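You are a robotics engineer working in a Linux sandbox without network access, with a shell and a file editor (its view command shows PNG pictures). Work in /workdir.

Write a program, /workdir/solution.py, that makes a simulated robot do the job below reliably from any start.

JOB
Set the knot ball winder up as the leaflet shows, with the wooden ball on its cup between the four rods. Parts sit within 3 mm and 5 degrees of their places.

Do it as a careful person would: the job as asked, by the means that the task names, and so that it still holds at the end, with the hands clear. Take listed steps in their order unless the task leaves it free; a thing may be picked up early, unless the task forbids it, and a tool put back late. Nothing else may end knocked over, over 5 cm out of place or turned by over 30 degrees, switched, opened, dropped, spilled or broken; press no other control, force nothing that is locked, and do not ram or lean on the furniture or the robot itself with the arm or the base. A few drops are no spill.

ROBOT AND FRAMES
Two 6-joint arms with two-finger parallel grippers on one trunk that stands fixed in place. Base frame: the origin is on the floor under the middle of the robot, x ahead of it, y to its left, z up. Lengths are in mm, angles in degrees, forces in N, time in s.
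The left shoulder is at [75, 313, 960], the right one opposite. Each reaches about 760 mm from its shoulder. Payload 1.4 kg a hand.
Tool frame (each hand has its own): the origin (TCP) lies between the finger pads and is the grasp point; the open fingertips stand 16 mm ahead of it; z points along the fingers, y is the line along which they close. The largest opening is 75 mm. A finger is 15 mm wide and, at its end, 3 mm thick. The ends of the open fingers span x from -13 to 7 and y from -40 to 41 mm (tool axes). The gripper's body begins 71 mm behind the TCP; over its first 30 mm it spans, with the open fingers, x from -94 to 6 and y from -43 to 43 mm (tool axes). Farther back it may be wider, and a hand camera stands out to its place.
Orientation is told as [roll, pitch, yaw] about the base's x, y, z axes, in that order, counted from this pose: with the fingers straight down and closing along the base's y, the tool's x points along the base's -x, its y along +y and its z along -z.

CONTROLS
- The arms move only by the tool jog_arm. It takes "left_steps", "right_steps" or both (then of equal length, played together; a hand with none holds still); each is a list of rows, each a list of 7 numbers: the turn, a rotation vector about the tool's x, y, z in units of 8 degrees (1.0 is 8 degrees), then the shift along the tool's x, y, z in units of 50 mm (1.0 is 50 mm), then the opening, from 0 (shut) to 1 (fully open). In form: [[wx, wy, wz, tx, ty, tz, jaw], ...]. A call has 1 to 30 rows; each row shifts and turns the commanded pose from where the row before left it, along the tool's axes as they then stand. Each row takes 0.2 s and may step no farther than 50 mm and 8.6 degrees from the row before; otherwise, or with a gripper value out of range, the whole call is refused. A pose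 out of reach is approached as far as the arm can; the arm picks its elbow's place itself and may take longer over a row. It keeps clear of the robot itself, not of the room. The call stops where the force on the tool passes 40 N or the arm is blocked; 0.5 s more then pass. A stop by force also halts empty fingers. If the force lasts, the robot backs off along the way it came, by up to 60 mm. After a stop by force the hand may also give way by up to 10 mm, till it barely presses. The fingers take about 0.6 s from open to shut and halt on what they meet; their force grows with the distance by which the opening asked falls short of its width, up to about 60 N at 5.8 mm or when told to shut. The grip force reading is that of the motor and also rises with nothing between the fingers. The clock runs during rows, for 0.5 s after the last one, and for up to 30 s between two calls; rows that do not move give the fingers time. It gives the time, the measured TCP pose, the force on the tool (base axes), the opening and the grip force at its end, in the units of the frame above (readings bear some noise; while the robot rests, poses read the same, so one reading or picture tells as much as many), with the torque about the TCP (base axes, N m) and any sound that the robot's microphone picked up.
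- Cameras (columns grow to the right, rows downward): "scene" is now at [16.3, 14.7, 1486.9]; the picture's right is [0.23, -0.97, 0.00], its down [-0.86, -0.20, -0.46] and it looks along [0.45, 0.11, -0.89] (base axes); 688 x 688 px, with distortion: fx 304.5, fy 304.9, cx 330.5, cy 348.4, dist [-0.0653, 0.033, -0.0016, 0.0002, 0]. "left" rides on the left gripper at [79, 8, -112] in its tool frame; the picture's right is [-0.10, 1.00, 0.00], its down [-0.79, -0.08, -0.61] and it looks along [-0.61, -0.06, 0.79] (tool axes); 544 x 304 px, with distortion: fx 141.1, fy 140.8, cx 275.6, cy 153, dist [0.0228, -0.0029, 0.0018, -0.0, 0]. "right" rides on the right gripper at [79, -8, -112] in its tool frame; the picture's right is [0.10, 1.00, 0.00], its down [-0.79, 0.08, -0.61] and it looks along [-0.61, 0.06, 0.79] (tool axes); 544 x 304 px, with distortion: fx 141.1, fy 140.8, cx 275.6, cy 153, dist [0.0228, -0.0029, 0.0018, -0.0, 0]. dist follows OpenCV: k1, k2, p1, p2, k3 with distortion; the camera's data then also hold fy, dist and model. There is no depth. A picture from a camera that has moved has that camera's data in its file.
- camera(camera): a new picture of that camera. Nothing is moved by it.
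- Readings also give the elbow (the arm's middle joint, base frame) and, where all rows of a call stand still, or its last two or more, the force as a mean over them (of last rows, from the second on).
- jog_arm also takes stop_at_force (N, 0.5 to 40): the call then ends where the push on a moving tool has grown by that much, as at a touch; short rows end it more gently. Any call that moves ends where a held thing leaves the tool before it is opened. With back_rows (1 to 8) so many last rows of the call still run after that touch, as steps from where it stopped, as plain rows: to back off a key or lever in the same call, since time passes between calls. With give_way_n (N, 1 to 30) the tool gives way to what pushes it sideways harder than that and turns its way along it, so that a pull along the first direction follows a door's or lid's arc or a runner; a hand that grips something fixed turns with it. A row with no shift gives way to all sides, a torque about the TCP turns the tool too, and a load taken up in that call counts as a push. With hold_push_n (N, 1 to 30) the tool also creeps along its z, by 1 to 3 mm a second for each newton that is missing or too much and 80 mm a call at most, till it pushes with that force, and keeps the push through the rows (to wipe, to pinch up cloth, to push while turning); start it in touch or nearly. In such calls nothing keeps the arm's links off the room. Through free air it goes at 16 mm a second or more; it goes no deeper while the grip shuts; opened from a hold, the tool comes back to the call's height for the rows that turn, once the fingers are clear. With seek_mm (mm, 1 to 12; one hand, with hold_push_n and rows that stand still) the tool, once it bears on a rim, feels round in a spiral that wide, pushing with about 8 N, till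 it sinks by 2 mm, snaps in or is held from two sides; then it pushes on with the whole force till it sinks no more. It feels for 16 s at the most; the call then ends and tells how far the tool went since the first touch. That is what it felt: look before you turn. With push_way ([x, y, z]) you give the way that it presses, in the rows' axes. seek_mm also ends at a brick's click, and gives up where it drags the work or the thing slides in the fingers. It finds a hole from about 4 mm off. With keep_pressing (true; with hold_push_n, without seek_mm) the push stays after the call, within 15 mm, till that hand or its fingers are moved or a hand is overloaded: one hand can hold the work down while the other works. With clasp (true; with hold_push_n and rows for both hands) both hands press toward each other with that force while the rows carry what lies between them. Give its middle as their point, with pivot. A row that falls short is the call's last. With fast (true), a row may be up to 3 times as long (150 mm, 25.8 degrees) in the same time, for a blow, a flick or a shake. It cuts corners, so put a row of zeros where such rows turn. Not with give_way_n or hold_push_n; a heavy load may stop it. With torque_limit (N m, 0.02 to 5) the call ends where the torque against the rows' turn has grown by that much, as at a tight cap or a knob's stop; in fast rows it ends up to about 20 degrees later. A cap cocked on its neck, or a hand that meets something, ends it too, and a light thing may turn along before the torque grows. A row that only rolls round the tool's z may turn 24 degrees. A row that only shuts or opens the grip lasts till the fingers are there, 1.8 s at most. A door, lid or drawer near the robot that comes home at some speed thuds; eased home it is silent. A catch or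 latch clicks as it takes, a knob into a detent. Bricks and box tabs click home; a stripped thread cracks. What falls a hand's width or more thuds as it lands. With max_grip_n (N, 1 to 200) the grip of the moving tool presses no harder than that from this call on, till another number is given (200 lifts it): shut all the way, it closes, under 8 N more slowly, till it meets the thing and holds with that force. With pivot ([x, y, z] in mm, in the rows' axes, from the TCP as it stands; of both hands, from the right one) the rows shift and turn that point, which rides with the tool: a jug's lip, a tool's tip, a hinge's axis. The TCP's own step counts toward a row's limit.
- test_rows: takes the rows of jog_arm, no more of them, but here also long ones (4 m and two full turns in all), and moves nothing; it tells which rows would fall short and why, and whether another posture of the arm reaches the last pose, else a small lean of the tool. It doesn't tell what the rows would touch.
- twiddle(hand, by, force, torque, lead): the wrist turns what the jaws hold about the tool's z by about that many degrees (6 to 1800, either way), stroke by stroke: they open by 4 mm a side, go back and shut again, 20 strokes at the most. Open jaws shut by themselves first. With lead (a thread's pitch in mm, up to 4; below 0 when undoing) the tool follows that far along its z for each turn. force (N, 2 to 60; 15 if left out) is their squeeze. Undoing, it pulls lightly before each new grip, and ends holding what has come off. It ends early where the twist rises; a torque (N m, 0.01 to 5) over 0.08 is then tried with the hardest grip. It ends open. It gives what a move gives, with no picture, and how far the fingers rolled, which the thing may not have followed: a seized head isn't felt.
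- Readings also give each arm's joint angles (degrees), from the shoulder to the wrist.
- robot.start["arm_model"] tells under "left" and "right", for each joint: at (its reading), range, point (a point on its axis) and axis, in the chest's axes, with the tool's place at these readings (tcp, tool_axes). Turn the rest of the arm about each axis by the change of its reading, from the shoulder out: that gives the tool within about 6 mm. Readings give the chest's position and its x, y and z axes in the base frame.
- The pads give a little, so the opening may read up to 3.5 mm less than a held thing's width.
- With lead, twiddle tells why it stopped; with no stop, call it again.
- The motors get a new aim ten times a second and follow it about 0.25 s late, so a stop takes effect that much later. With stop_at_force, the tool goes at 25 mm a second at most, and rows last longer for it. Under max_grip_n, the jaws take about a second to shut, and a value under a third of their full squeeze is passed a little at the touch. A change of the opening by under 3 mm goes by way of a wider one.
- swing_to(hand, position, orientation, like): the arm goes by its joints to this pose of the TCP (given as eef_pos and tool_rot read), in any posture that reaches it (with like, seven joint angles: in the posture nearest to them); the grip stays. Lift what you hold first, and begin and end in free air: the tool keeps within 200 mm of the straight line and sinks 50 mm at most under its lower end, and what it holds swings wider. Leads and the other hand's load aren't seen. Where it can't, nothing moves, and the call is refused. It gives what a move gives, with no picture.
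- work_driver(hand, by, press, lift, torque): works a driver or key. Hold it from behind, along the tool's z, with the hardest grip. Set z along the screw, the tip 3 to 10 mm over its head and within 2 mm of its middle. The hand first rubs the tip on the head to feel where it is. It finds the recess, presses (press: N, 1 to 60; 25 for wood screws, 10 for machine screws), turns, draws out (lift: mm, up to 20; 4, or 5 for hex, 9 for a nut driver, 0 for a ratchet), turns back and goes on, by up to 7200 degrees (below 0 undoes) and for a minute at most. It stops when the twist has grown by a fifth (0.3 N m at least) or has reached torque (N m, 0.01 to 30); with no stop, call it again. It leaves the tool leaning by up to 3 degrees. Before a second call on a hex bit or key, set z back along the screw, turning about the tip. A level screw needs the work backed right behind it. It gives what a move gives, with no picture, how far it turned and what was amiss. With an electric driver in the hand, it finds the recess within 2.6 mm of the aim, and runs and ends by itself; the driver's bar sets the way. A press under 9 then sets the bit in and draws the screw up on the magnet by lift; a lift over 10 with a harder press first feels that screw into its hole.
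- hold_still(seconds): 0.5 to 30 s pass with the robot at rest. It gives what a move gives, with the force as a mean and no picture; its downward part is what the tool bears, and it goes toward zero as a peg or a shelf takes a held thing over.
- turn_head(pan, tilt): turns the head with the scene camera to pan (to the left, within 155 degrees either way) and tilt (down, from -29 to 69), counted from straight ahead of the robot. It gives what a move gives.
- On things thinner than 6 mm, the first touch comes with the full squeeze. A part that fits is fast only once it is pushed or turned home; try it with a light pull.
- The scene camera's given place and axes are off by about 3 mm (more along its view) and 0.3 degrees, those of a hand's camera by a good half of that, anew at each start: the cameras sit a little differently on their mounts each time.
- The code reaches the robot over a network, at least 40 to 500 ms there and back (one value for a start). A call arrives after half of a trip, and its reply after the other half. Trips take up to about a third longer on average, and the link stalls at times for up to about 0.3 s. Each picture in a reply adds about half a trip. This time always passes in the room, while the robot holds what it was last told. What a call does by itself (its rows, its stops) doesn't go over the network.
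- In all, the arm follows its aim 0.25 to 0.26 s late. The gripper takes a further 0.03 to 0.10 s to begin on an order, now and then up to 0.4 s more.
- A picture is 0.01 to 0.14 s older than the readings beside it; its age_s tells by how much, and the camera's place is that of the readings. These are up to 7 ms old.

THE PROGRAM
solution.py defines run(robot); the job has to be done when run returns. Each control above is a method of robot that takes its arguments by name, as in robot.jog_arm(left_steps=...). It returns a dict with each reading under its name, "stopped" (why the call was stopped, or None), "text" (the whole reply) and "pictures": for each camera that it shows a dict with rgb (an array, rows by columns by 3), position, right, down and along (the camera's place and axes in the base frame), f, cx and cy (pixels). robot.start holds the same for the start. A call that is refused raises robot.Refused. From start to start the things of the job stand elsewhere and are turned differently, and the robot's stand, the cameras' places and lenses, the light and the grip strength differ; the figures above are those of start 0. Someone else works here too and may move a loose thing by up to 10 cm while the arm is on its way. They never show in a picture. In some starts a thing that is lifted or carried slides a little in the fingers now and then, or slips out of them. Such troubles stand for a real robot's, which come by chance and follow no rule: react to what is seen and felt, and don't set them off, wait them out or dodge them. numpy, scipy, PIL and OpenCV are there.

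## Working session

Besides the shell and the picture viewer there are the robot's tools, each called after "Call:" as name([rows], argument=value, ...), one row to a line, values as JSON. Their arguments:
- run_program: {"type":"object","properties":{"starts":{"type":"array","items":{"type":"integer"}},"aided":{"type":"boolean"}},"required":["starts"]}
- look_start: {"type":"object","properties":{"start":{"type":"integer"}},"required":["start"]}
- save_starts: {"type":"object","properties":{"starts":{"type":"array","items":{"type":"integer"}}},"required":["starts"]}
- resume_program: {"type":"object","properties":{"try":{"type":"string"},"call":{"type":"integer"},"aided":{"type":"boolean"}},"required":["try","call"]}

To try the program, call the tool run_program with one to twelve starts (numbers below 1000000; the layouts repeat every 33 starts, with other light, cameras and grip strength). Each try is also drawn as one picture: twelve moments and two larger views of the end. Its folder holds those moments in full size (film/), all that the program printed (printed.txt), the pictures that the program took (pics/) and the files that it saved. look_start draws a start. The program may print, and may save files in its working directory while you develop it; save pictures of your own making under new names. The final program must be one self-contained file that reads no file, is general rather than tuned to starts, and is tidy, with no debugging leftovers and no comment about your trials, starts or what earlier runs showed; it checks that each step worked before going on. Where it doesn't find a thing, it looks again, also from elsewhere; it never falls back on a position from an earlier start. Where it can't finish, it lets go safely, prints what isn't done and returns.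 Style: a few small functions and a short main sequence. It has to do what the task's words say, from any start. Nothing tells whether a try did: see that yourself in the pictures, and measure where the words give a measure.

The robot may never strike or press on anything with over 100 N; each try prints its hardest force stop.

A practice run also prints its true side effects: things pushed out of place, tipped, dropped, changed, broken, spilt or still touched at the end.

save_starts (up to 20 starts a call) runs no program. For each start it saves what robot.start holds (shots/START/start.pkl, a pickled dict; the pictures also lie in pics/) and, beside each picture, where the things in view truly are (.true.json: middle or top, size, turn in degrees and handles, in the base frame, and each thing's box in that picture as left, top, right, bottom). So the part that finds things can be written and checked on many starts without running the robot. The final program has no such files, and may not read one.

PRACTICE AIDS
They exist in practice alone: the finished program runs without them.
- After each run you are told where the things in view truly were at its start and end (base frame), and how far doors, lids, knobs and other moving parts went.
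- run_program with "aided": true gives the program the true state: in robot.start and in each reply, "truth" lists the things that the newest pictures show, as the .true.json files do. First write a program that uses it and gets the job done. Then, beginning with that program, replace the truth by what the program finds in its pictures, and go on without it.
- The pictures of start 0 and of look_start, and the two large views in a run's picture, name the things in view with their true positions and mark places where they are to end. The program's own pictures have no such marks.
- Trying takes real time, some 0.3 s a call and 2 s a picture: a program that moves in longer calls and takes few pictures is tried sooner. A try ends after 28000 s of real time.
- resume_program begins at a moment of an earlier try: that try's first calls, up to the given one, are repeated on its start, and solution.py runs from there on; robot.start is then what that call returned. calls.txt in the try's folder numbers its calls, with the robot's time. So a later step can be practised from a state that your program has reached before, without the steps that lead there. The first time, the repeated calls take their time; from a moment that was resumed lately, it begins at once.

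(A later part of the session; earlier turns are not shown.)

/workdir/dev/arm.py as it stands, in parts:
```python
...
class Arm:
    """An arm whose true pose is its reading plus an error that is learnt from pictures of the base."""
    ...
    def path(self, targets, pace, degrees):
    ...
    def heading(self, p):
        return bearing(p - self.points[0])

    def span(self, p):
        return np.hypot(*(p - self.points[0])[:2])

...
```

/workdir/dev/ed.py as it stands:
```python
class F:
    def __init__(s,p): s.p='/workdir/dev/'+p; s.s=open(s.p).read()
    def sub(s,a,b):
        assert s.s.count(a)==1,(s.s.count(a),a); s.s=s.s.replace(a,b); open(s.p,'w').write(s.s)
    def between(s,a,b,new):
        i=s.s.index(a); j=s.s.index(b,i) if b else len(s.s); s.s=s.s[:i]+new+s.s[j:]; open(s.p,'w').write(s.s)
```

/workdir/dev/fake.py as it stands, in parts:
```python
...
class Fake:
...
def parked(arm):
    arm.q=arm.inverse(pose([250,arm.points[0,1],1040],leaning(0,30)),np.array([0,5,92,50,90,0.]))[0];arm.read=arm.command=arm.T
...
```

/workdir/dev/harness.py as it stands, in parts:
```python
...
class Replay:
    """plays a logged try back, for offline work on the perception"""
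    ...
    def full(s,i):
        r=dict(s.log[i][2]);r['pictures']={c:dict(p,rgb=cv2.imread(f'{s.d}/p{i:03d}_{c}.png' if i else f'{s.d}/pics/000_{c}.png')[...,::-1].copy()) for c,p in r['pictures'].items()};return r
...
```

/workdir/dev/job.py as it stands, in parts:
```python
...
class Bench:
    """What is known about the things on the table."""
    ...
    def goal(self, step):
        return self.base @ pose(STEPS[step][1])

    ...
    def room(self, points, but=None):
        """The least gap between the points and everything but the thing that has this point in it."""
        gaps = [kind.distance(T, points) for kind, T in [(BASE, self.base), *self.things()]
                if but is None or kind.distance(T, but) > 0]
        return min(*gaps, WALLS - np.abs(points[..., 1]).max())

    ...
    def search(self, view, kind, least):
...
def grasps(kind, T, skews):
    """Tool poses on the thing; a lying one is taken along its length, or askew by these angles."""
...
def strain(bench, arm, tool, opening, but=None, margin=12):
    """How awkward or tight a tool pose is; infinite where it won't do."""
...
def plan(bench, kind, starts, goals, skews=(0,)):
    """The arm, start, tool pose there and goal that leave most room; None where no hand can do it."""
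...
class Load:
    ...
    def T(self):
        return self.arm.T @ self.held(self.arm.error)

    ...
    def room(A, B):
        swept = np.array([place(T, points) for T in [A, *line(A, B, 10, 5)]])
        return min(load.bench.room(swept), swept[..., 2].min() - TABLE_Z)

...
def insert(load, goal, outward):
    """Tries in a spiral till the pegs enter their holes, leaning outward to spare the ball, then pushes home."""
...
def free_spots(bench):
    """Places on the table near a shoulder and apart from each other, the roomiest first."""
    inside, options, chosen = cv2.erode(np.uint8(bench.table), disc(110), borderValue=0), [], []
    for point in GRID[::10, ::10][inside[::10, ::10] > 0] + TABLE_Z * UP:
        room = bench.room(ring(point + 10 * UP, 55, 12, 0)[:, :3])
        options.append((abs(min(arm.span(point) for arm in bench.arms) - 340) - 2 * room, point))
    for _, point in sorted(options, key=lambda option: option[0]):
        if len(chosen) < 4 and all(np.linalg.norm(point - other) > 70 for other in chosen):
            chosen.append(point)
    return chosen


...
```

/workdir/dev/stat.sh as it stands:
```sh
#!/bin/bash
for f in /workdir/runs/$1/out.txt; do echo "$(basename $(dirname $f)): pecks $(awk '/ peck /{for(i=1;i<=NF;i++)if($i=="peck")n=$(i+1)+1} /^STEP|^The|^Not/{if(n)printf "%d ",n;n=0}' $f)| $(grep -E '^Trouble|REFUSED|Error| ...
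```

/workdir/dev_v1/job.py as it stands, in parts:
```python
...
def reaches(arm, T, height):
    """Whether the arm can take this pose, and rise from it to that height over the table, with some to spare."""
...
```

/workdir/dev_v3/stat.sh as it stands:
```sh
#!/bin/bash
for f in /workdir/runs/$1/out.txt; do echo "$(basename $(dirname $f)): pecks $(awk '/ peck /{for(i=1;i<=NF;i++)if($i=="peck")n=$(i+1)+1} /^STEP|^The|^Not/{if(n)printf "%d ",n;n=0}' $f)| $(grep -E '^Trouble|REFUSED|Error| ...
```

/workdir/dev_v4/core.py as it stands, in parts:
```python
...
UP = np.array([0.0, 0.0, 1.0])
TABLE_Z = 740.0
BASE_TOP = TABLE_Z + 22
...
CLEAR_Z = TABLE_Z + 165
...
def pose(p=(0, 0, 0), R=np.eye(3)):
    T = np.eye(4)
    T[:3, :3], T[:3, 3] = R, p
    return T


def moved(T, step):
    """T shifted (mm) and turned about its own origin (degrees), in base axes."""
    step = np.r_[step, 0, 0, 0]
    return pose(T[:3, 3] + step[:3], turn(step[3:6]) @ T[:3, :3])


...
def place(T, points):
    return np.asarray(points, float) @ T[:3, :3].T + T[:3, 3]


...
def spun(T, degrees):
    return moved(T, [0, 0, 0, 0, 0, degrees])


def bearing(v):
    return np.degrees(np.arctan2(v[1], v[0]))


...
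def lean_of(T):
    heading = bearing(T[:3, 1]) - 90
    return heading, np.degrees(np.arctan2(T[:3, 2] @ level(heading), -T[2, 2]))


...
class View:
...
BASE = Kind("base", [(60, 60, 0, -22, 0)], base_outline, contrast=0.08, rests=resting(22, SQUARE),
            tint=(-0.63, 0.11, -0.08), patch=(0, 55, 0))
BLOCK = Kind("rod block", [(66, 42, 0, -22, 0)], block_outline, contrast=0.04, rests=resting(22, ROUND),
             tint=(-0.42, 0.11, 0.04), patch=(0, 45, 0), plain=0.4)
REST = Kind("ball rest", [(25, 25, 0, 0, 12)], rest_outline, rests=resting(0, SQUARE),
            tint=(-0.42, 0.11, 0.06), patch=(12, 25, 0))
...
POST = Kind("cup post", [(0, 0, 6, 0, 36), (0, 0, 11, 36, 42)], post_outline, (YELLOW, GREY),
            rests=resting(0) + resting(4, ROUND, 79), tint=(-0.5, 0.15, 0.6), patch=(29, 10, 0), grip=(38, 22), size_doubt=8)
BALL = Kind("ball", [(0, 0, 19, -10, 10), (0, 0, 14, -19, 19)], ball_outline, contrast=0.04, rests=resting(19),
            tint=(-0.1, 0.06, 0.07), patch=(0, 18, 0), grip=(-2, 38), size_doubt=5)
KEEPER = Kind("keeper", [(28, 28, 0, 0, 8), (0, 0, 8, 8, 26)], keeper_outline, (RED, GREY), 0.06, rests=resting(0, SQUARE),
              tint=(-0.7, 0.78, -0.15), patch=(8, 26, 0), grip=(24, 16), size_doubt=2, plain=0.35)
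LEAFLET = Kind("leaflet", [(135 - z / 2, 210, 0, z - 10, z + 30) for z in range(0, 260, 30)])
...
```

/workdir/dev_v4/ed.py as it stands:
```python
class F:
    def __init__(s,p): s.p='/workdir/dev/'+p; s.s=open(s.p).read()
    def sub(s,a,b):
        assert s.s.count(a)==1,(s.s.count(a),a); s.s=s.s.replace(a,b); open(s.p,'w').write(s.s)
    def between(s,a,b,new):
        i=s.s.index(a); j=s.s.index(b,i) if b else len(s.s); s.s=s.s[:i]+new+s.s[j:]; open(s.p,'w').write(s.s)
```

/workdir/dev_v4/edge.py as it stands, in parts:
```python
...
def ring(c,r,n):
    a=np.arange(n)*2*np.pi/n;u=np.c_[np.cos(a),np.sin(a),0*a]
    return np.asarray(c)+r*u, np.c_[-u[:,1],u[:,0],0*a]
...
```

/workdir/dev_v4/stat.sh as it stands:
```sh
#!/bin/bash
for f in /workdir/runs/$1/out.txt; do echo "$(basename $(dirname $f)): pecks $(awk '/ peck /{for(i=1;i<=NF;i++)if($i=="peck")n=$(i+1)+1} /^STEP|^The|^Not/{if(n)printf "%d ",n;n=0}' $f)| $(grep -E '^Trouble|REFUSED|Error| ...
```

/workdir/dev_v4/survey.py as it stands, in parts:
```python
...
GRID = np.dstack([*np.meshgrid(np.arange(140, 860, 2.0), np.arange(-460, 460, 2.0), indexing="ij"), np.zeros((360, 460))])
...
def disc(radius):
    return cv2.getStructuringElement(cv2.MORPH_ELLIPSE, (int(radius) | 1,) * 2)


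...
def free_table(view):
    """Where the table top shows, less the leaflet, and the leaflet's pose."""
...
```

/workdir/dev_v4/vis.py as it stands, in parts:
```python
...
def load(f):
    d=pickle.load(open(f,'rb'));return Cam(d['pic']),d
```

Call:
run_program(starts=[3005,3021,3015,3026,3040,3044], aided=true)

```text
start 3005: the program ran to its end; ended at 182 s after 100 calls; force stops 0; side effects: none; picture: runs/034_start3005/film.png
truly, at the start (base frame, mm): winding rod middle [568.0, 153.0, 805.0], turned -84.0 degrees; winding rod middle [572.0, 106.0, 805.0], turned -84.0 degrees; winding rod middle [520.0, 149.0, 805.0], turned -84.0 degrees; winding rod middle [524.0, 101.0, 805.0], turned -84.0 degrees; cup post middle [357.0, 102.0, 761.0], turned -169.0 degrees; wooden ball middle [498.0, -138.0, 759.0], turned -114.0 degrees; keeper plate middle [366.0, -178.0, 753.0], turned 63.0 degrees; rod block middle [522.0, 125.0, 751.0], turned -84.0 degrees; ball rest middle [505.0, -185.0, 746.0], turned -90.0 degrees; leaflet middle [732.0, 71.0, 873.0], turned -89.0 degrees
truly, at the end (base frame, mm): winding rod middle [568.0, 153.0, 805.0], turned -84.0 degrees; winding rod middle [572.0, 106.0, 805.0], turned -84.0 degrees; winding rod middle [520.0, 149.0, 805.0], turned -84.0 degrees; winding rod middle [524.0, 101.0, 805.0], turned -84.0 degrees; cup post middle [445.0, -35.0, 768.0], turned -83.0 degrees; wooden ball middle [498.0, -138.0, 759.0], turned -114.0 degrees; keeper plate middle [366.0, -178.0, 753.0], turned 63.0 degrees; ball rest middle [505.0, -185.0, 746.0], turned -90.0 degrees; rod block middle [522.0, 125.0, 751.0], turned -84.0 degrees
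real 209s cpu 44s

start 3021: the program ran to its end; ended at 639 s after 385 calls; force stops 0; side effects: none; picture: runs/034_start3021/film.png
truly, at the start (base frame, mm): winding rod middle [453.0, 177.0, 805.0], turned -115.0 degrees; winding rod middle [433.0, 134.0, 805.0], turned -115.0 degrees; winding rod middle [410.0, 197.0, 805.0], turned -115.0 degrees; winding rod middle [389.0, 154.0, 805.0], turned -115.0 degrees; cup post middle [517.0, 54.0, 761.0], turned 103.0 degrees; wooden ball middle [563.0, -88.0, 759.0], turned 87.0 degrees; keeper plate middle [371.0, -186.0, 753.0], turned -80.0 degrees; rod block middle [399.0, 176.0, 751.0], turned -115.0 degrees; ball rest middle [455.0, -135.0, 746.0], turned -90.0 degrees; leaflet middle [705.0, 56.0, 873.0], turned -84.0 degrees
truly, at the end (base frame, mm): winding rod middle [453.0, 177.0, 805.0], turned -115.0 degrees; winding rod middle [433.0, 134.0, 805.0], turned -115.0 degrees; winding rod middle [410.0, 197.0, 805.0], turned -115.0 degrees; winding rod middle [389.0, 154.0, 805.0], turned -115.0 degrees; cup post middle [555.0, -59.0, 748.0], turned 72.0 degrees; wooden ball middle [561.0, -92.0, 759.0], turned 79.0 degrees; keeper plate middle [371.0, -186.0, 753.0], turned -80.0 degrees; rod block middle [399.0, 176.0, 751.0], turned -115.0 degrees; ball rest middle [455.0, -135.0, 746.0], turned -90.0 degrees
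real 702s cpu 287s

start 3015: the program ran to its end; ended at 164 s after 110 calls; force stops 0; side effects: none; picture: runs/034_start3015/film.png
truly, at the start (base frame, mm): winding rod middle [532.0, 155.0, 805.0], turned -94.0 degrees; winding rod middle [529.0, 107.0, 805.0], turned -94.0 degrees; winding rod middle [484.0, 158.0, 805.0], turned -94.0 degrees; winding rod middle [481.0, 110.0, 805.0], turned -94.0 degrees; cup post middle [356.0, 149.0, 761.0], turned -75.0 degrees; wooden ball middle [538.0, -198.0, 767.0], turned -125.0 degrees; keeper plate middle [417.0, -181.0, 753.0], turned -154.0 degrees; rod block middle [483.0, 134.0, 751.0], turned -94.0 degrees; ball rest middle [538.0, -198.0, 746.0], turned -125.0 degrees
truly, at the end (base frame, mm): winding rod middle [532.0, 155.0, 805.0], turned -94.0 degrees; winding rod middle [529.0, 107.0, 805.0], turned -94.0 degrees; winding rod middle [484.0, 158.0, 805.0], turned -94.0 degrees; winding rod middle [481.0, 110.0, 805.0], turned -94.0 degrees; cup post middle [445.0, -35.0, 768.0], turned -160.0 degrees; wooden ball middle [538.0, -198.0, 767.0], turned -125.0 degrees; keeper plate middle [417.0, -181.0, 753.0], turned -154.0 degrees; rod block middle [483.0, 134.0, 751.0], turned -94.0 degrees; ball rest middle [538.0, -198.0, 746.0], turned -125.0 degrees
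real 190s cpu 40s

start 3026: the program ran to its end; ended at 161 s after 102 calls; force stops 0; side effects: none; picture: runs/034_start3026/film.png
truly, at the start (base frame, mm): winding rod middle [523.0, 190.0, 805.0], turned -87.0 degrees; winding rod middle [526.0, 142.0, 805.0], turned -87.0 degrees; winding rod middle [475.0, 188.0, 805.0], turned -87.0 degrees; winding rod middle [478.0, 140.0, 805.0], turned -87.0 degrees; cup post middle [331.0, 233.0, 761.0], turned 168.0 degrees; wooden ball middle [529.0, -192.0, 759.0], turned 114.0 degrees; keeper plate middle [330.0, -184.0, 753.0], turned 30.0 degrees; ball rest middle [455.0, -135.0, 746.0], turned -90.0 degrees; rod block middle [477.0, 164.0, 751.0], turned -87.0 degrees; leaflet middle [675.0, 25.0, 873.0], turned -91.0 degrees
truly, at the end (base frame, mm): winding rod middle [523.0, 190.0, 805.0], turned -87.0 degrees; winding rod middle [526.0, 142.0, 805.0], turned -87.0 degrees; winding rod middle [475.0, 188.0, 805.0], turned -87.0 degrees; winding rod middle [478.0, 140.0, 805.0], turned -87.0 degrees; cup post middle [395.0, 15.0, 768.0], turned 138.0 degrees; wooden ball middle [529.0, -192.0, 759.0], turned 114.0 degrees; keeper plate middle [330.0, -184.0, 753.0], turned 30.0 degrees; rod block middle [477.0, 164.0, 751.0], turned -87.0 degrees; ball rest middle [455.0, -135.0, 746.0], turned -90.0 degrees
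real 174s cpu 35s

start 3040: the program ran to its end; ended at 221 s after 109 calls; force stops 0; side effects: none; picture: runs/034_start3040/film.png
truly, at the start (base frame, mm): winding rod middle [395.0, 309.0, 805.0], turned -70.0 degrees; winding rod middle [411.0, 264.0, 805.0], turned -70.0 degrees; winding rod middle [349.0, 293.0, 805.0], turned -70.0 degrees; winding rod middle [366.0, 248.0, 805.0], turned -70.0 degrees; cup post middle [294.0, 175.0, 761.0], turned -75.0 degrees; wooden ball middle [469.0, -24.0, 759.0], turned 156.0 degrees; keeper plate middle [380.0, -196.0, 753.0], turned -176.0 degrees; ball rest middle [455.0, -85.0, 746.0], turned -90.0 degrees; rod block middle [358.0, 270.0, 751.0], turned -70.0 degrees
truly, at the end (base frame, mm): winding rod middle [395.0, 309.0, 805.0], turned -70.0 degrees; winding rod middle [411.0, 264.0, 805.0], turned -70.0 degrees; winding rod middle [349.0, 293.0, 805.0], turned -70.0 degrees; winding rod middle [366.0, 248.0, 805.0], turned -70.0 degrees; cup post middle [395.0, 65.0, 768.0], turned 1.0 degrees; wooden ball middle [469.0, -24.0, 759.0], turned 156.0 degrees; keeper plate middle [380.0, -196.0, 753.0], turned -176.0 degrees; rod block middle [358.0, 270.0, 751.0], turned -70.0 degrees; ball rest middle [455.0, -85.0, 746.0], turned -90.0 degrees
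real 229s cpu 40s

start 3044: the program ran to its end; ended at 577 s after 269 calls; force stops 0; side effects: none; picture: runs/034_start3044/film.png
truly, at the start (base frame, mm): winding rod middle [487.0, 194.0, 805.0], turned -85.0 degrees; winding rod middle [491.0, 146.0, 805.0], turned -85.0 degrees; winding rod middle [439.0, 190.0, 805.0], turned -85.0 degrees; winding rod middle [443.0, 142.0, 805.0], turned -85.0 degrees; cup post middle [589.0, -17.0, 761.0], turned -180.0 degrees; wooden ball middle [423.0, -180.0, 759.0], turned 103.0 degrees; keeper plate middle [405.0, -279.0, 753.0], turned -161.0 degrees; cord end fuser cord middle [379.0, 641.0, 760.0]; ball rest middle [505.0, -185.0, 746.0], turned -90.0 degrees; fuser plunger middle [230.0, 800.0, 886.0], slid to -0.0 (shut 0.0, open 22.0); cord end fuser middle [300.0, 800.0, 813.0], turned 180.0 degrees; rod block middle [441.0, 166.0, 751.0], turned -85.0 degrees; fuser power key middle [375.0, 830.0, 792.0], slid to -0.0 (shut 0.0, open 2.0)
truly, at the end (base frame, mm): winding rod middle [487.0, 194.0, 805.0], turned -85.0 degrees; winding rod middle [491.0, 146.0, 805.0], turned -85.0 degrees; winding rod middle [439.0, 190.0, 805.0], turned -85.0 degrees; winding rod middle [443.0, 142.0, 805.0], turned -85.0 degrees; cup post middle [610.0, -102.0, 748.0], turned 65.0 degrees; wooden ball middle [423.0, -180.0, 759.0], turned 103.0 degrees; keeper plate middle [405.0, -279.0, 753.0], turned -161.0 degrees; rod block middle [441.0, 166.0, 751.0], turned -85.0 degrees; ball rest middle [505.0, -185.0, 746.0], turned -90.0 degrees
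truly, parts that move: fuser plunger slides from 0 (shut) to 22 (open) mm: -0 at the start, -0 to -0 on the way, -0 at the end; fuser power key slides from 0 (shut) to 2 (open) mm: -0 at the start, -0 to -0 on the way, -0 at the end
real 633s cpu 272s
```

```bash
cd /workdir; dev/stat.sh '034_*' | cut -c1-600; dev/lg 034_start3021 3 170 | head -90
```

```text
034_start3005: pecks 1 | Trouble: injected;
034_start3015: pecks 1 | Trouble: injected;
034_start3021: pecks | Trouble: injected;Trouble: no hand can take the fallen cup post;Trouble: no hand can take the fallen cup post;Trouble: no hand can take the fallen cup post;Trouble: no hand can take the fallen cup post;Trouble: no hand can take the fallen cup post;Trouble: no hand can take the fallen cup post;Trouble: no hand can take the fallen cup post;Trouble: no hand can take the fallen cup post;Not in place: cup post;
034_start3026: pecks 1 | Trouble: injected;
034_start3040: pecks 1 | Trouble: injected;
034_start3044: pecks | Trouble: injected;Trouble: no hand can take the fallen cup post;Trouble: no hand can take the fallen cup post;Trouble: no hand can take the fallen cup post;Trouble: no hand can take the fallen cup post;Trouble: no hand can take the fallen cup post;Trouble: no hand can take the fallen cup post;Trouble: no hand can take the fallen cup post;Trouble: no hand can take the fallen cup post;Not in place: cup post;
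== /workdir/runs/034_start3021/out.txt
STEP cup post
 plan cup post left cost 3.1 pick 9/25 R514 put 1/25 R436
 #30 gripped 20.8 [1.3 -0.2 1.1]
 carry wanted 15 [506 52 818] [538 -16 815]
INJECT topple [528.5 -38.7 740.3] 61
Trouble: injected
 #40 jog_arm: left hand out of reach, approached as far as the arm can: row 2 (row 2: the arm can't take that pose from this posture; short by 4.0 mm and 0.0 degrees)
 placed [] stock [0, 1, 2, 3]
STEP cup post
 plan cup post right cost 13.9 pick -26/-15 R348 put -4/64 R444
 plan cup post right cost 13.0 pick 3/-15 R349 put -4/64 R444
 plan cup post right cost 14.0 pick 33/-15 R348 put -4/64 R444
 plan cup post right cost 16.0 pick 62/-15 R345 put -4/64 R444
 plan cup post right cost 19.8 pick 92/-18 R340 put -4/61 R444
 plan cup post right cost 25.7 pick 122/-15 R336 put -4/64 R444
 plan cup post left cost 14.6 pick -36/-15 R349 put 1/64 R429
 plan cup post left cost 18.5 pick 23/-15 R350 put 1/64 R429
 plan cup post left cost 25.8 pick -126/-21 R337 put 1/58 R429
 plan cup post left cost 29.2 pick -95/-15 R342 put 1/64 R429
 plan cup post left cost 26.7 pick -65/-18 R346 put 1/61 R429
 plan cup post left cost 15.7 pick -59/-15 R404 put 1/64 R429
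 plan cup post right cost 19.9 pick 89/-21 R420 put -4/58 R444
 plan cup post right cost 24.7 pick 119/-15 R416 put -4/64 R444
Trouble: no hand can take the fallen cup post
 placed [] stock [0, 1, 2, 3]
STEP cup post
 plan cup post right cost 14.3 pick -26/-15 R348 put -4/64 R444
 plan cup post right cost 14.2 pick 3/-15 R349 put -4/64 R444
 plan cup post right cost 13.9 pick 33/-15 R348 put -4/64 R444
 plan cup post right cost 16.0 pick 62/-15 R345 put -4/64 R444
 plan cup post right cost 19.8 pick 92/-18 R340 put -4/61 R444
 plan cup post right cost 26.1 pick 122/-15 R336 put -4/64 R444
 plan cup post left cost 13.7 pick -36/-15 R349 put 1/64 R429
 plan cup post left cost 19.2 pick 23/-15 R350 put 1/64 R429
 plan cup post left cost 26.5 pick -125/-24 R337 put 1/55 R429
 plan cup post left cost 31.0 pick -95/-15 R342 put 1/64 R429
 plan cup post left cost 26.8 pick -65/-24 R346 put 1/55 R429
 plan cup post left cost 15.8 pick -59/-15 R404 put 1/64 R429
 plan cup post right cost 21.2 pick 89/-21 R420 put -4/58 R444
 plan cup post right cost 24.7 pick 119/-15 R416 put -4/64 R444
Trouble: no hand can take the fallen cup post
 placed [] stock [0, 1, 2, 3]
STEP cup post
 plan cup post right cost 14.3 pick -26/-15 R348 put -4/64 R444
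 plan cup post right cost 14.0 pick 33/-15 R348 put -4/64 R444
 plan cup post right cost 16.7 pick 62/-21 R345 put -4/58 R444
 plan cup post right cost 20.0 pick 92/-18 R340 put -4/61 R444
 plan cup post right cost 25.8 pick 122/-18 R336 put -4/61 R444
 plan cup post left cost 14.0 pick -36/-15 R349 put 1/64 R429
 plan cup post left cost 20.2 pick 23/-15 R350 put 1/64 R429
 plan cup post left cost 26.1 pick -125/-24 R337 put 1/55 R429
 plan cup post left cost 31.2 pick -95/-21 R342 put 1/58 R429
 plan cup post left cost 26.8 pick -65/-24 R346 put 1/55 R429
 plan cup post left cost 18.2 pick -59/-15 R404 put 1/64 R429
 plan cup post right cost 19.9 pick 89/-18 R420 put -4/61 R444
 plan cup post right cost 25.6 pick 119/-21 R416 put -4/58 R444
Trouble: no hand can take the fallen cup post
 placed [] stock [0, 1, 2, 3]
STEP cup post
 plan cup post right cost 16.9 pick -26/-15 R348 put -4/64 R444
 plan cup post right cost 15.4 pick 33/-15 R348 put -4/64 R444
 plan cup post right cost 16.5 pick 62/-18 R345 put -4/61 R444
 plan cup post right cost 20.8 pick 92/-24 R340 put -4/55 R443
 plan cup post right cost 24.9 pick 122/-18 R336 put -4/61 R444
 plan cup post left cost 17.5 pick -36/-15 R349 put 1/64 R429
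 plan cup post left cost 21.7 pick 23/-15 R350 put 1/64 R429
 plan cup post left cost 26.6 pick -126/-21 R337 put 1/58 R429
 plan cup post left cost 31.8 pick -95/-15 R342 put 1/64 R429
 plan cup post left cost 26.7 pick -65/-15 R346 put 1/64 R429
 plan cup post left cost 18.3 pick -59/-15 R404 put 1/64 R429
 plan cup post right cost 20.0 pick 89/-15 R420 put -4/64 R444
 plan cup post right cost 24.7 pick 119/-15 R416 put -4/64 R444
Trouble: no hand can take the fallen cup post
 placed [] stock [0, 1, 2, 3]
STEP cup post
 plan cup post right cost 14.5 pick -26/-15 R348 put -4/64 R444
 plan cup post right cost 18.3 pick 33/-15 R348 put -4/64 R444
 plan cup post right cost 16.4 pick 62/-18 R345 put -4/61 R444
 plan cup post right cost 19.9 pick 92/-21 R340 put -4/58 R444
 plan cup post right cost 26.1 pick 122/-18 R336 put -4/61 R444
 plan cup post left cost 13.9 pick -36/-15 R349 put 1/64 R429
 plan cup post left cost 21.1 pick 23/-15 R350 put 1/64 R429
 plan cup post left cost 26.2 pick -126/-18 R338 put 1/61 R429
 plan cup post left cost 30.8 pick -95/-15 R342 put 1/64 R429
 plan cup post left cost 27.8 pick -65/-24 R346 put 1/55 R429
 plan cup post left cost 18.2 pick -59/-15 R404 put 1/64 R429
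 plan cup post right cost 20.6 pick 89/-24 R420 put -4/55 R443
 plan cup post right cost 27.4 pick 119/-27 R416 put -4/52 R443
Trouble: no hand can take the fallen cup post
```

```bash
cd /workdir && dev/lg 034_start3044 3 170 | head -70
```

```text
== /workdir/runs/034_start3044/out.txt
STEP cup post
 plan cup post right cost 5.5 pick 2/40 R602 put -5/40 R468
 #30 gripped 20.8 [0 -0.4 2.7]
 carry wanted 15 [586 -15 817] [608 -117 815]
INJECT topple [596.2 -95.6 740.4] 309
Trouble: injected
 #40 jog_arm: right hand out of reach, approached as far as the arm can: row 2 (row 2: the arm can't take that pose from this posture; short by 14.0 mm and 0.0 degrees)
 placed [] stock [0, 1, 2, 3]
STEP cup post
 plan cup post left cost 25.8 pick -122/-15 R356 put 1/64 R499
 plan cup post right cost 27.4 pick 116/-15 R357 put -5/64 R463
 plan cup post right cost 17.4 pick 70/-21 R382 put -5/58 R462
 plan cup post right cost 21.3 pick 100/-15 R378 put -5/64 R463
 plan cup post right cost 22.8 pick -107/-18 R377 put -5/61 R463
 plan cup post right cost 18.2 pick -77/-18 R381 put -5/61 R463
Trouble: no hand can take the fallen cup post
 placed [] stock [0, 1, 2, 3]
STEP cup post
 plan cup post left cost 26.1 pick -122/-21 R356 put 1/58 R499
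 plan cup post right cost 28.7 pick 116/-15 R357 put -5/64 R463
 plan cup post right cost 18.7 pick 70/-21 R382 put -5/58 R462
 plan cup post right cost 21.3 pick 100/-15 R378 put -5/64 R463
 plan cup post right cost 22.5 pick -107/-18 R377 put -5/61 R463
 plan cup post right cost 18.5 pick -77/-18 R381 put -5/61 R463
Trouble: no hand can take the fallen cup post
 placed [] stock [0, 1, 2, 3]
STEP cup post
 plan cup post left cost 25.4 pick -122/-18 R356 put 1/61 R499
 plan cup post right cost 29.9 pick 116/-15 R357 put -5/64 R463
 plan cup post right cost 17.4 pick 70/-18 R382 put -5/61 R463
 plan cup post right cost 22.2 pick 100/-21 R378 put -5/58 R462
 plan cup post right cost 22.8 pick -107/-15 R377 put -5/64 R463
 plan cup post right cost 18.3 pick -77/-15 R381 put -5/64 R463
Trouble: no hand can take the fallen cup post
 placed [] stock [0, 1, 2, 3]
STEP cup post
 plan cup post left cost 25.7 pick -122/-21 R356 put 1/58 R499
 plan cup post right cost 27.5 pick 116/-15 R357 put -5/64 R463
 plan cup post right cost 17.5 pick 70/-15 R382 put -5/64 R463
 plan cup post right cost 21.3 pick 100/-15 R378 put -5/64 R463
 plan cup post right cost 22.4 pick -107/-15 R377 put -5/64 R463
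 plan cup post right cost 19.4 pick -77/-18 R381 put -5/61 R463
Trouble: no hand can take the fallen cup post
 placed [] stock [0, 1, 2, 3]
STEP cup post
 plan cup post left cost 26.1 pick -122/-15 R356 put 1/64 R499
 plan cup post right cost 30.8 pick 116/-18 R357 put -5/61 R463
 plan cup post right cost 18.2 pick 70/-15 R382 put -5/64 R463
 plan cup post right cost 24.6 pick 100/-18 R378 put -5/61 R463
 plan cup post right cost 25.2 pick -107/-15 R377 put -5/64 R463
 plan cup post right cost 19.4 pick -77/-21 R381 put -5/58 R462
Trouble: no hand can take the fallen cup post
 placed [] stock [0, 1, 2, 3]
STEP cup post
 plan cup post left cost 27.6 pick -122/-15 R356 put 1/64 R499
 plan cup post right cost 29.4 pick 116/-18 R357 put -5/61 R463
 plan cup post right cost 17.2 pick 70/-18 R382 put -5/61 R463
 plan cup post right cost 21.3 pick 100/-18 R378 put -5/61 R463
 plan cup post right cost 24.3 pick -107/-15 R377 put -5/64 R463
 plan cup post right cost 19.8 pick -77/-15 R381 put -5/64 R463
Trouble: no hand can take the fallen cup post
 placed [] stock [0, 1, 2, 3]
STEP cup post
 plan cup post left cost 30.0 pick -122/-15 R356 put 1/64 R499
 plan cup post right cost 30.0 pick 116/-15 R357 put -5/64 R463
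 plan cup post right cost 20.1 pick 70/-21 R382 put -5/58 R462
 plan cup post right cost 21.6 pick 100/-15 R378 put -5/64 R463
 plan cup post right cost 24.0 pick -107/-21 R377 put -5/58 R462
 plan cup post right cost 19.5 pick -77/-15 R381 put -5/64 R463
```

```bash
cd /workdir && ls runs/034_start3044 | head -80 | tr '\n' ' '; grep -n -m6 -B1 -A3 "seen cup post\|seen.*post" runs/034_start3044/out.txt | cut -c1-220; cat dev/dbg.py dev/rp.py dev/show.py
```

```text
calls.txt film film.png log.pkl o006_bas_left.jpg o008_bas_left.jpg o010_bas_left.jpg o013_bas_right.jpg o015_bas_right.jpg o017_bas_right.jpg o023_loc.jpg o025_bas_right.jpg o025_loc.jpg o027_bas_right.jpg o027_loc.jpg o029_bas_right.jpg o029_loc.jpg o044_bas_left.jpg o046_bas_left.jpg o049_bas_right.jpg o051_bas_right.jpg o056_bas_right.jpg o071_bas_left.jpg o073_bas_left.jpg o076_bas_right.jpg o078_bas_right.jpg o083_bas_right.jpg o098_bas_left.jpg o100_bas_left.jpg o103_bas_right.jpg o105_bas_right.jpg o110_bas_right.jpg o125_bas_left.jpg o127_bas_left.jpg o130_bas_right.jpg o132_bas_right.jpg o137_bas_right.jpg o152_bas_left.jpg o154_bas_left.jpg o157_bas_right.jpg o159_bas_right.jpg o164_bas_right.jpg o179_bas_left.jpg o181_bas_left.jpg o184_bas_right.jpg o186_bas_right.jpg o191_bas_right.jpg o206_bas_left.jpg o208_bas_left.jpg o211_bas_right.jpg o213_bas_right.jpg o218_bas_right.jpg o233_bas_left.jpg o235_bas_left.jpg o238_bas_right.jpg o240_bas_right.jpg o245_bas_right.jpg o260_bas_left.jpg o262_bas_left.jpg o265_bas_right.jpg o267_bas_right.jpg out.txt p004_scene.png p006_left.png p008_left.png p010_left.png p013_right.png p015_right.png p017_right.png p019_scene.png p023_right.png p025_right.png p027_right.png p029_right.png p044_left.png p046_left.png p049_right.png p051_right.png p053_scene.png p054_scene.png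 3-    #4 seen keeper 0.65 0.56 err [ 0.2 -1.6 -0. ] tilt 0/0
4:    #4 seen cup post 0.92 0.45 err [ 0.5  1.  -0.1] tilt 0/0
5-    #4 seen ball rest 0.60 0.42 err [ 0.7 -0.6 -0. ] tilt 0/0
6-    #4 seen ball 0.66 0.43 err [-0.1 -0.4  0. ] tilt 0/0
7-     #6 obs left base 0.84/150 [-7.3 -1.2 -3.8  0.1  2.  -1.7]
--
15-    #19 seen keeper 0.65 0.56 err [ 0.1 -1.4 -0. ] tilt 0/0
16:    #19 seen cup post 0.92 0.46 err [ 0.7  1.  -0.1] tilt 0/0
17-    #19 seen ball rest 0.60 0.42 err [ 0.7 -0.6 -0. ] tilt 0/0
18-    #19 seen ball 0.68 0.43 err [-0.1 -0.5  0. ] tilt 0/0
19-  plan cup post right cost 5.5 pick 2/40 R602 put -5/40 R468
--
40-    #53 seen keeper 0.64 0.56 err [ 0.1 -1.3 -0. ] tilt 0/0
41:    #53 seen cup post 0.87 0.26 err [ 1.4 -0.1 -0. ] tilt 79/79
42-    #53 seen ball rest 0.59 0.42 err [ 0.7 -0.6 -0. ] tilt 0/0
43-    #53 seen ball 0.63 0.43 err [-0.2 -0.4  0. ] tilt 0/0
44-  placed [] stock [0, 1, 2, 3]
--
47-    #54 seen keeper 0.66 0.56 err [ 0.3 -1.5 -0. ] tilt 0/0
48:    #54 seen cup post 0.88 0.26 err [ 1.1 -0.  -0. ] tilt 79/79
49-    #54 seen ball rest 0.63 0.42 err [ 0.8 -0.7 -0. ] tilt 0/0
50-    #54 seen ball 0.68 0.43 err [-0.1 -0.5  0. ] tilt 0/0
51-     #56 obs right base 0.93/123 [-0.7 -1.4 -1.5 -0.3 -0.   0.2]
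52:    #56 seen cup post 0.90 0.24 err [ 0.4  0.3 -0. ] tilt 79/79
53-  plan cup post left cost 25.8 pick -122/-15 R356 put 1/64 R499
54-  plan cup post right cost 27.4 pick 116/-15 R357 put -5/64 R463
55-  plan cup post right cost 17.4 pick 70/-21 R382 put -5/58 R462
--
66-    #80 seen keeper 0.64 0.56 err [ 0.2 -1.4 -0. ] tilt 0/0
67:    #80 seen cup post 0.87 0.26 err [ 1.3 -0.1 -0. ] tilt 79/79
68-    #80 seen ball rest 0.64 0.42 err [ 0.8 -0.7 -0. ] tilt 0/0
69-    #80 seen ball 0.64 0.43 err [-0.2 -0.4 -0. ] tilt 0/0
70-  placed [] stock [0, 1, 2, 3]
from core import *
N={'rod':'winding rod','ball':'wooden ball','keeper':'keeper plate'}
MID={'rod':58,'cup post':21,'ball':0,'keeper':13,'rod block':-11,'ball rest':6,'base':0}
OFF=np.zeros(3)
def true(robot,kind,T):
    if not getattr(robot,'truth',None):return ''
    p=place(T,MID[kind.name]*UP);c=[t for t in robot.truth if t['name']==N.get(kind.name,kind.name)]
    if not c:return '-'
    t=min(c,key=lambda t:np.linalg.norm(p-t['centre']));return f"err {p-t['centre']-OFF} tilt {np.degrees(np.arccos(min(1,T[2,2]))):.0f}/{t.get('tilt')}"
def keep(robot,view,name,items):
    import ov
    try: cv2.imwrite(f'o{robot.n:03d}_{name}.jpg',ov.draw(view,items,sc=4))
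    except Exception as e: pass
def seen(b,view,kind,f):
    if b.base is not None: OFF[:2]=(b.base[:2,3]-[-5,15]+25)%50-25
    print(f'    #{b.robot.n} seen {kind.name}',None if f is None else f'{f.share:.2f} {f.colour:.2f} {true(b.robot,kind,f.T)}')
def located(b,view,kind,T,f):
    print(f'   #{b.robot.n} locate {kind.name} {f.share:.2f}/{f.count}',step_to(T,f.T)[[0,1,2,5]],true(b.robot,kind,f.T))
    keep(b.robot,view,'loc',[(b.outline(kind),f.T)])
LAST=[]
def observed(arm,view,kind,prior,f,good):
    cam='left' if view.mount[1,3]>0 else 'right'
    if kind is BASE: LAST.append(f'b{f.share:.2f}/{f.count}')
    else: LAST.append(f'{"own" if cam==arm.hand else "side"} {f.share:.2f}/{f.count} {step_to(prior,f.T)[:5]}')
    print(f'     #{arm.robot.n} obs {cam} {kind.name} {f.share:.2f}/{f.count}',step_to(prior,f.T))
    keep(arm.robot,view,f'{kind.name[:3]}_{cam}',[(kind.outline,f.T)])
def watched(l):
    print(f'   #{l.bench.robot.n} watch',*LAST[-4:],true(l.bench.robot,l.kind,l.T))
def planned(kind,cost,arm,tool,end):
    f=lambda T:f'{(lean_of(T)[0]-arm.heading(T[:3,3])+180)%360-180:.0f}/{lean_of(T)[1]:.0f} R{arm.span(T[:3,3]):.0f}'
    print(f'  plan {kind.name} {arm.hand} cost {cost:.1f} pick {f(tool)} put {f(end)}')
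def inspected(b,views,kind,T,fits):
    print(f'   #{b.robot.n} inspect {kind.name}',*[f'{f.share:.2f}/{f.count} {step_to(T,f.T)[:3]}' for f in fits],true(b.robot,kind,T))
"""replay a run offline with the current code; stops where the calls diverge"""
import sys;sys.path.insert(0,'/workdir/dev')
import harness,job,dbg,os,pickle,contextlib,io
def replay(d,stop=None,quiet=True):
    d=os.path.abspath(d);r=harness.Replay(d)
    if stop:r.log=r.log[:stop+1]
    os.makedirs('/tmp/rp',exist_ok=True);cwd=os.getcwd();os.chdir('/tmp/rp')
    try:
        with contextlib.redirect_stdout(io.StringIO() if quiet else sys.stdout): job.run(r)
    except harness.End as e: print(e)
    os.chdir(cwd);return r
if __name__=='__main__': replay(sys.argv[1],int(sys.argv[2]) if len(sys.argv)>2 else None,False)
import sys,pickle,cv2,numpy as np
# show.py out scale cols crop(x0,y0,x1,y1|-) files...
out,sc,cols,crop=sys.argv[1],float(sys.argv[2]),int(sys.argv[3]),sys.argv[4]
T=[]
for f in sys.argv[5:]:
    im=pickle.load(open(f,'rb'))['pic']['rgb'][...,::-1] if f.endswith('pkl') else cv2.imread(f)
    if crop!='-':
        x0,y0,x1,y1=map(int,crop.split(','));im=im[y0:y1,x0:x1]
    im=cv2.resize(np.ascontiguousarray(im),None,fx=sc,fy=sc,interpolation=cv2.INTER_CUBIC)
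    cv2.putText(im,f.split('/')[-1][:-4],(5,18),0,.6,(0,255,0),2);T.append(im)
h=max(t.shape[0] for t in T);w=max(t.shape[1] for t in T)
T=[cv2.copyMakeBorder(t,0,h-t.shape[0],0,w-t.shape[1],0) for t in T]
while len(T)%cols:T.append(T[0]*0)
cv2.imwrite(out,np.vstack([np.hstack(T[i:i+cols]) for i in range(0,len(T),cols)]))
```

View /workdir/runs/034_start3044/film.png

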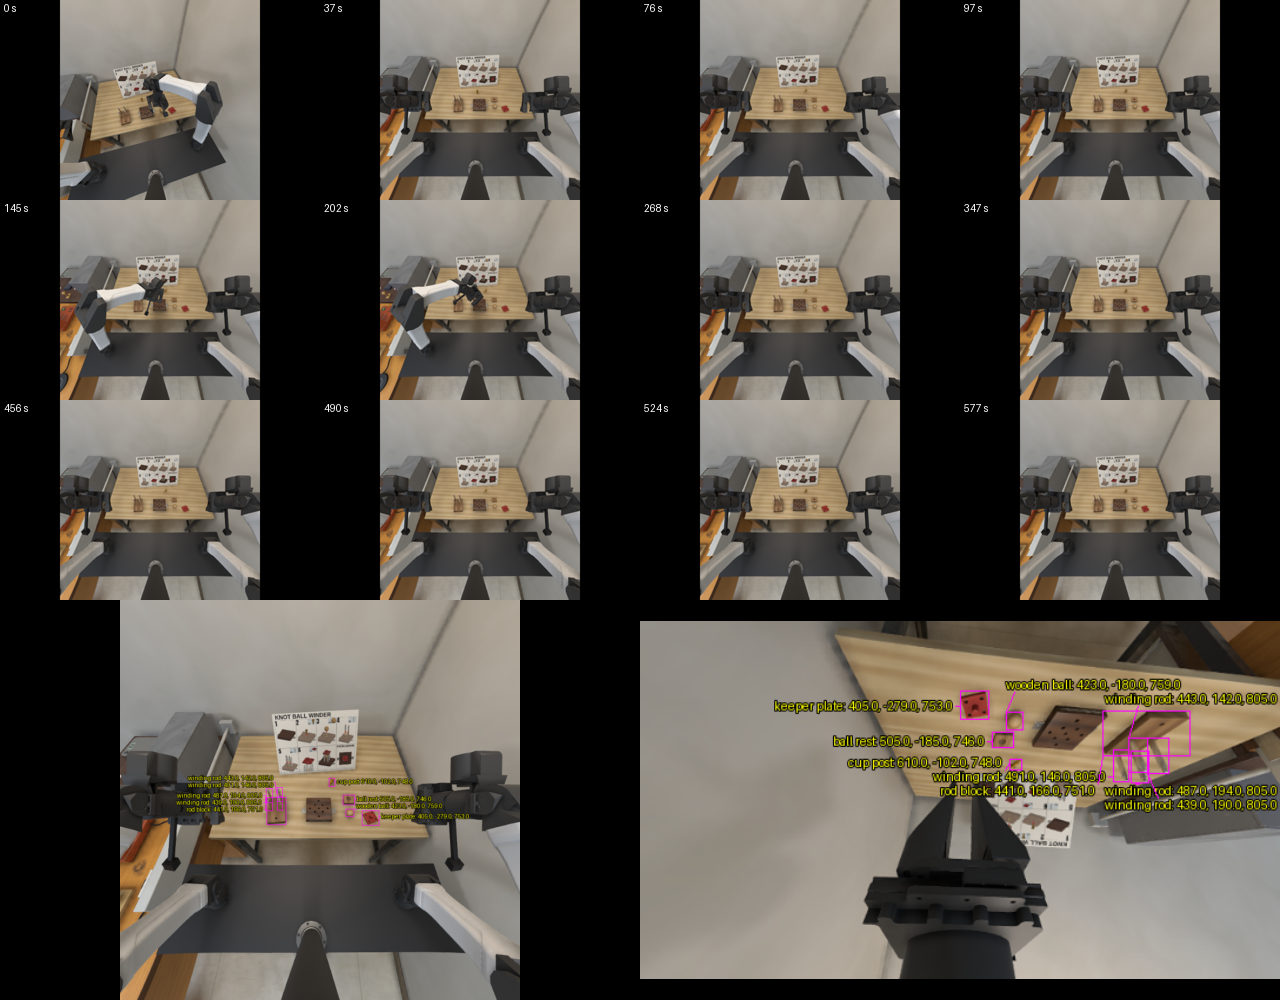

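```bash
cd /workdir/dev && cat > tdbg.py <<'E'
import sys;sys.path.insert(0,'/workdir/dev')
import harness,job,dbg,rp,pickle,os
from job import *
class Got(BaseException):pass
def grab(bench,kind,starts,goals):
    global B,S,G;B,S,G=bench,starts,goals;raise Got
orig=job.bring_near;job.bring_near=grab
job.Arm.can_follow0=job.Arm.can_follow
def bench_at(d):
    """bench from the scene picture after the toppling"""
    from fake import Fake,parked
    log=pickle.load(open(d+'/log.pkl','rb'));r=harness.Replay(d)
    i=[k for k,l in enumerate(log) if l[0]=='camera' and l[1]['camera']=='scene'][-1]
    b=Bench(Fake(0));[parked(a) for a in b.arms];view=View(r.full(i)['pictures']['scene']);b.table,leaf=free_table(view)
    b.loose={} if leaf is None else {LEAFLET:leaf};dbg.seen=lambda *a:None
    b.base=b.search(view,BASE,0.3);b.base[2,3]=BASE_TOP
    for kind in (BLOCK,KEEPER,POST,REST,BALL):b.loose[kind]=b.search(view,kind,0.25)
    return b
if __name__=='__main__':
    b=bench_at(sys.argv[1]);T=b.loose[POST];print(T[:3,3],bearing(T[:3,2]),b.loose[LEAFLET][:3,3]);print([p for p in free_spots(b)])
    for arm in b.arms:
        for skew in (0,15,-15,30,-30,45,-45):
            ok=[(lean_of(t),strain(b,arm,t,42,place(T,38*UP)),arm.reaches(t,CLEAR_Z,8)) for t in grasps(POST,T,(skew,)) if strain(b,arm,t,42,place(T,38*UP))<np.inf]
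            print(arm.hand,skew,[f'{l[0]:.0f}/{l[1]:.0f}:{c:.0f}{"+" if r else "-"}' for l,c,r in ok])
E
python3 tdbg.py ../runs/034_start3044; python3 tdbg.py ../runs/034_start3021
```

```text
[596.  -87.6 744. ] -27.211502815691897 [829.2 -24.7 740. ]
[array([420., 320., 740.]), array([500., 340., 740.]), array([ 420., -280.,  740.]), array([ 420., -180.,  740.])]
left 0 []
left 15 []
left -15 []
left 30 []
left -30 ['-57/48:5-']
left 45 []
left -45 []
right 0 ['-27/21:4-', '-27/24:4-', '-27/27:4-', '-27/30:4-', '-27/33:4-', '-27/36:4-', '-27/39:4-', '-27/42:6-', '-27/45:15+']
right 15 ['-12/21:3-', '-12/24:3-', '-12/27:3-', '-12/30:3-', '-12/33:3-', '-12/36:3-', '-12/39:4+', '-12/42:5+', '-12/45:14+']
right -15 ['-42/21:5-', '-42/24:5-', '-42/27:5-', '-42/30:5-', '-42/33:5-', '-42/36:6-', '-42/39:6-', '-42/42:7-', '-42/45:16-']
right 30 ['3/21:2-', '3/24:2-', '3/27:2-', '3/30:2-', '3/33:2-', '3/36:3+', '3/39:3+', '3/42:5+', '3/45:10+', '3/48:10+']
right -30 ['-57/21:7-', '-57/24:7-', '-57/27:7-', '-57/30:7-', '-57/33:7-', '-57/36:7-', '-57/39:8-', '-57/42:8-', '-57/45:8-', '-57/48:9-']
right 45 ['18/21:2-', '18/24:2-', '18/27:2-', '18/30:2-', '18/33:2-', '18/36:2+', '18/39:3+', '18/42:3+', '18/45:4+', '18/48:11+']
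right -45 ['-72/21:9-', '-72/24:9-', '-72/27:9-', '-72/30:9-', '-72/33:9-', '-72/36:9-', '-72/39:10-', '-72/42:10-', '-72/45:10-', '-72/48:11-', '-252/21:9-', '-252/24:9-', '-252/27:9-', '-252/30:9-', '-252/33:9-', '-252/36:9-', '-252/39:9-', '-252/42:10-', '-252/45:10-', '-252/48:10-']
[530.9 -59.9 743.9] -14.105936569854507 [744.1  52.4 740. ]
[array([ 400., -320.,  740.]), array([400., 340., 740.]), array([460., 300., 740.]), array([ 480., -300.,  740.])]
left 0 []
left 15 []
left -15 []
left 30 []
left -30 []
left 45 []
left -45 []
right 0 []
right 15 []
right -15 []
right 30 []
right -30 []
right 45 []
right -45 []
```

```bash
cd /workdir/dev && python3 - <<'E'
from ed import F
j=F('job.py')
j.sub("room = bench.room(ring(point + 10 * UP, 55, 12, 0)[:, :3])","room = bench.room(np.array([ring(point + 10 * UP, radius, 12, 0)[:, :3] for radius in (5, 30, 55)]))")
j.sub("if len(chosen) < 4 and","if len(chosen) < 6 and")
E
cat > t2.py <<'E'
from tdbg import *
import time
b=bench_at(sys.argv[1]);T=b.loose[POST];print(free_spots(b))
job.pick_up=lambda *a:print('PICK');job.put_down=lambda b,g:print('PUT',g[:3,3]);dbg.planned=lambda *a:None
t=time.time()
orig(b,POST,[T],[spun(b.goal(0),y) for y in range(0,360,10)]);print(time.time()-t)
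E
python3 t2.py ../runs/034_start3044 2>&1 | tail -5; python3 tlying.py 1 0 3 6 11 17 21 2>&1 | grep -v " ok "
```

```text
[array([420., 320., 740.]), array([500., 340., 740.]), array([ 420., -320.,  740.]), array([ 420., -240.,  740.]), array([ 540., -340.,  740.]), array([420., 240., 740.])]
PICK
PUT [ 420.  -268.5  744. ]
11.546177625656128
6 [733. 144.] base [495. -84.] 54 [] no hand can take the fallen cup post 31s
6 [722. 176.] base [495. -84.] -118 [] no hand can take the fallen cup post 36s
6 [692.  80.] base [495. -84.] -41 [] no hand can take the fallen cup post 37s
6 [673. 118.] base [495. -84.] 23 [] no hand can take the fallen cup post 40s
11 [594.  79.] base [554. -35.] 94 [] no hand can take the fallen cup post 26s
11 [580. 101.] base [554. -35.] 93 [] no hand can take the fallen cup post 22s
11 [604.  63.] base [554. -35.] -81 [] no hand can take the fallen cup post 17s
21 [575.  96.] base [393.  17.] -34 [] no hand can take the fallen cup post 30s
Counter({('ok', 2): 22, ('no hand can take the fallen cup post', 0): 8, ('ok', 1): 6})
```

```bash
cd /workdir/dev && python3 - <<'E'
from ed import F
j=F('job.py')
j.between("    inside, options, chosen = cv2.erode","    for _, point in sorted(options",'''    inside, options, chosen = cv2.erode(np.uint8(bench.table), disc(80), borderValue=0), [], []
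    for point in GRID[::10, ::10][inside[::10, ::10] > 0] + TABLE_Z * UP:
        room = bench.room(np.array([ring(point + 4 * UP, radius, 12, 0)[:, :3] for radius in (5, 25, 45)]))
        if room > 0:
            options.append((abs(min(arm.span(point) for arm in bench.arms) - 340) - 2 * room, point))
''')
E
python3 t2.py ../runs/034_start3044 2>&1 | tail -5; (python3 tlying.py 2 0 3 5 8 13 21 2>&1 | grep -v " ok " > /tmp/a.txt &  python3 tlying.py 2 1 2 4 7 9 14 2>&1 | grep -v " ok " > /tmp/b.txt; wait); cat /tmp/a.txt /tmp/b.txt; ls ../scenes | tr '\n' ' '
```

```text
    orig(b,POST,[T],[spun(b.goal(0),y) for y in range(0,360,10)]);print(time.time()-t)
    ~~~~^^^^^^^^^^^^^^^^^^^^^^^^^^^^^^^^^^^^^^^^^^^^^^^^^^^^^^^^^
  File "/workdir/dev/job.py", line 498, in bring_near
    raise Trouble(f"no hand can take the fallen {kind.name}")
core.Trouble: no hand can take the fallen cup post
0 [427. 169.] base [503.  18.] -27 [] no hand can take the fallen cup post 28s
0 [499. 118.] base [503.  18.] 73 ['l31:-90/9>83/9 s0'] there is no clear way for the cup post 15s
8 [541.   0.] base [445. -32.] -119 [] no hand can take the fallen cup post 29s
8 [653. -83.] base [445. -32.] -74 [] no hand can take the fallen cup post 22s
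21 [554.  88.] base [393.  17.] 152 [] no hand can take the fallen cup post 20s
21 [573.  76.] base [393.  17.] 24 [] no hand can take the fallen cup post 19s
Counter({('ok', 2): 25, ('no hand can take the fallen cup post', 0): 5, ('ok', 1): 5, ('there is no clear way for the cup post', 1): 1})
9 [547. 118.] base [497.  16.] -116 [] no hand can take the fallen cup post 40s
9 [667. 184.] base [497.  16.] 70 [] no hand can take the fallen cup post 23s
Counter({('ok', 2): 24, ('ok', 1): 10, ('no hand can take the fallen cup post', 0): 2})
0 1 10 11 12 13 14 15 16 17 18 19 2 20 2000 2001 2002 2003 21 22 23 24 25 26 27 28 29 3 30 4 5 6 7 8 9 
```

```bash
cd /workdir/dev && cat > t3.py <<'E'
from tdbg import *
b=bench_at(sys.argv[1]);T=b.loose[POST];dbg.planned=lambda *a:None
goals=[spun(b.goal(0),y) for y in range(0,360,10)]
lying = moved(POST.rests[-1], -place(POST.rests[-1], POST.patch[0] * UP) * [1, 1, 0])
arm=b.arms[1]
picks=[t for t in grasps(POST,T,(0,15,30,45)) if strain(b,arm,t,42,place(T,38*UP))<np.inf and arm.reaches(t,CLEAR_Z,8)]
for p in free_spots(b):
    print(p,arm.span(p).round())
    if p[1]>0:continue
    for yaw in range(0,360,30):
        r=spun(pose(p),yaw)@lying;w=plan(b,POST,[r],goals)
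        ends=[r@np.linalg.inv(T)@t for t in picks]
        print('  ',round(bearing(r[:3,2])),bool(w),[f'{(lean_of(e)[0]-arm.heading(e[:3,3])+180)%360-180:.0f}/{lean_of(e)[1]:.0f}{"+" if arm.reaches(e,CLEAR_Z,8) else "-"}' for e in ends if strain(b,arm,e,32)<np.inf][::3])
E
python3 t3.py ../runs/034_start3044
```

```text
[400. 320. 740.] 707.0
[ 400. -380.  740.] 349.0
   -30 False ['-17/45+', '-1/45+', '14/42+', '29/36+', '29/45+']
   0 False ['13/45+', '28/45+']
   30 True []
   60 True []
   90 True []
   120 False []
   150 False []
   180 False []
   -150 False ['-92/36+', '-92/45+']
   -120 False ['-91/39+', '-76/36+', '-76/45+', '-61/39+', '-61/48+']
   -90 False ['-76/45+', '-61/45+', '-46/42+', '-31/36+', '-31/45+']
   -60 False ['-46/45+', '-31/45+', '-16/42+', '-1/36+', '-1/45+']
[460. 360. 740.] 772.0
[ 480. -380.  740.] 428.0
   -30 False ['-19/45+', '-4/45+', '11/42+', '26/36+', '26/45+']
   0 False ['11/45+', '26/45+']
   30 False []
   60 False []
   90 True []
   120 False []
   150 False []
   180 False []
   -150 False ['-94/36+', '-94/45-']
   -120 False ['-94/39+', '-79/36+', '-79/45+', '-64/39+', '-64/48+']
   -90 False ['-79/45+', '-64/45+', '-49/42+', '-33/36+', '-33/45+']
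   -60 False ['-49/45+', '-34/45+', '-19/42+', '-3/36+', '-3/45+']
[460. 280. 740.] 705.0
[520. 320. 740.] 772.0
```

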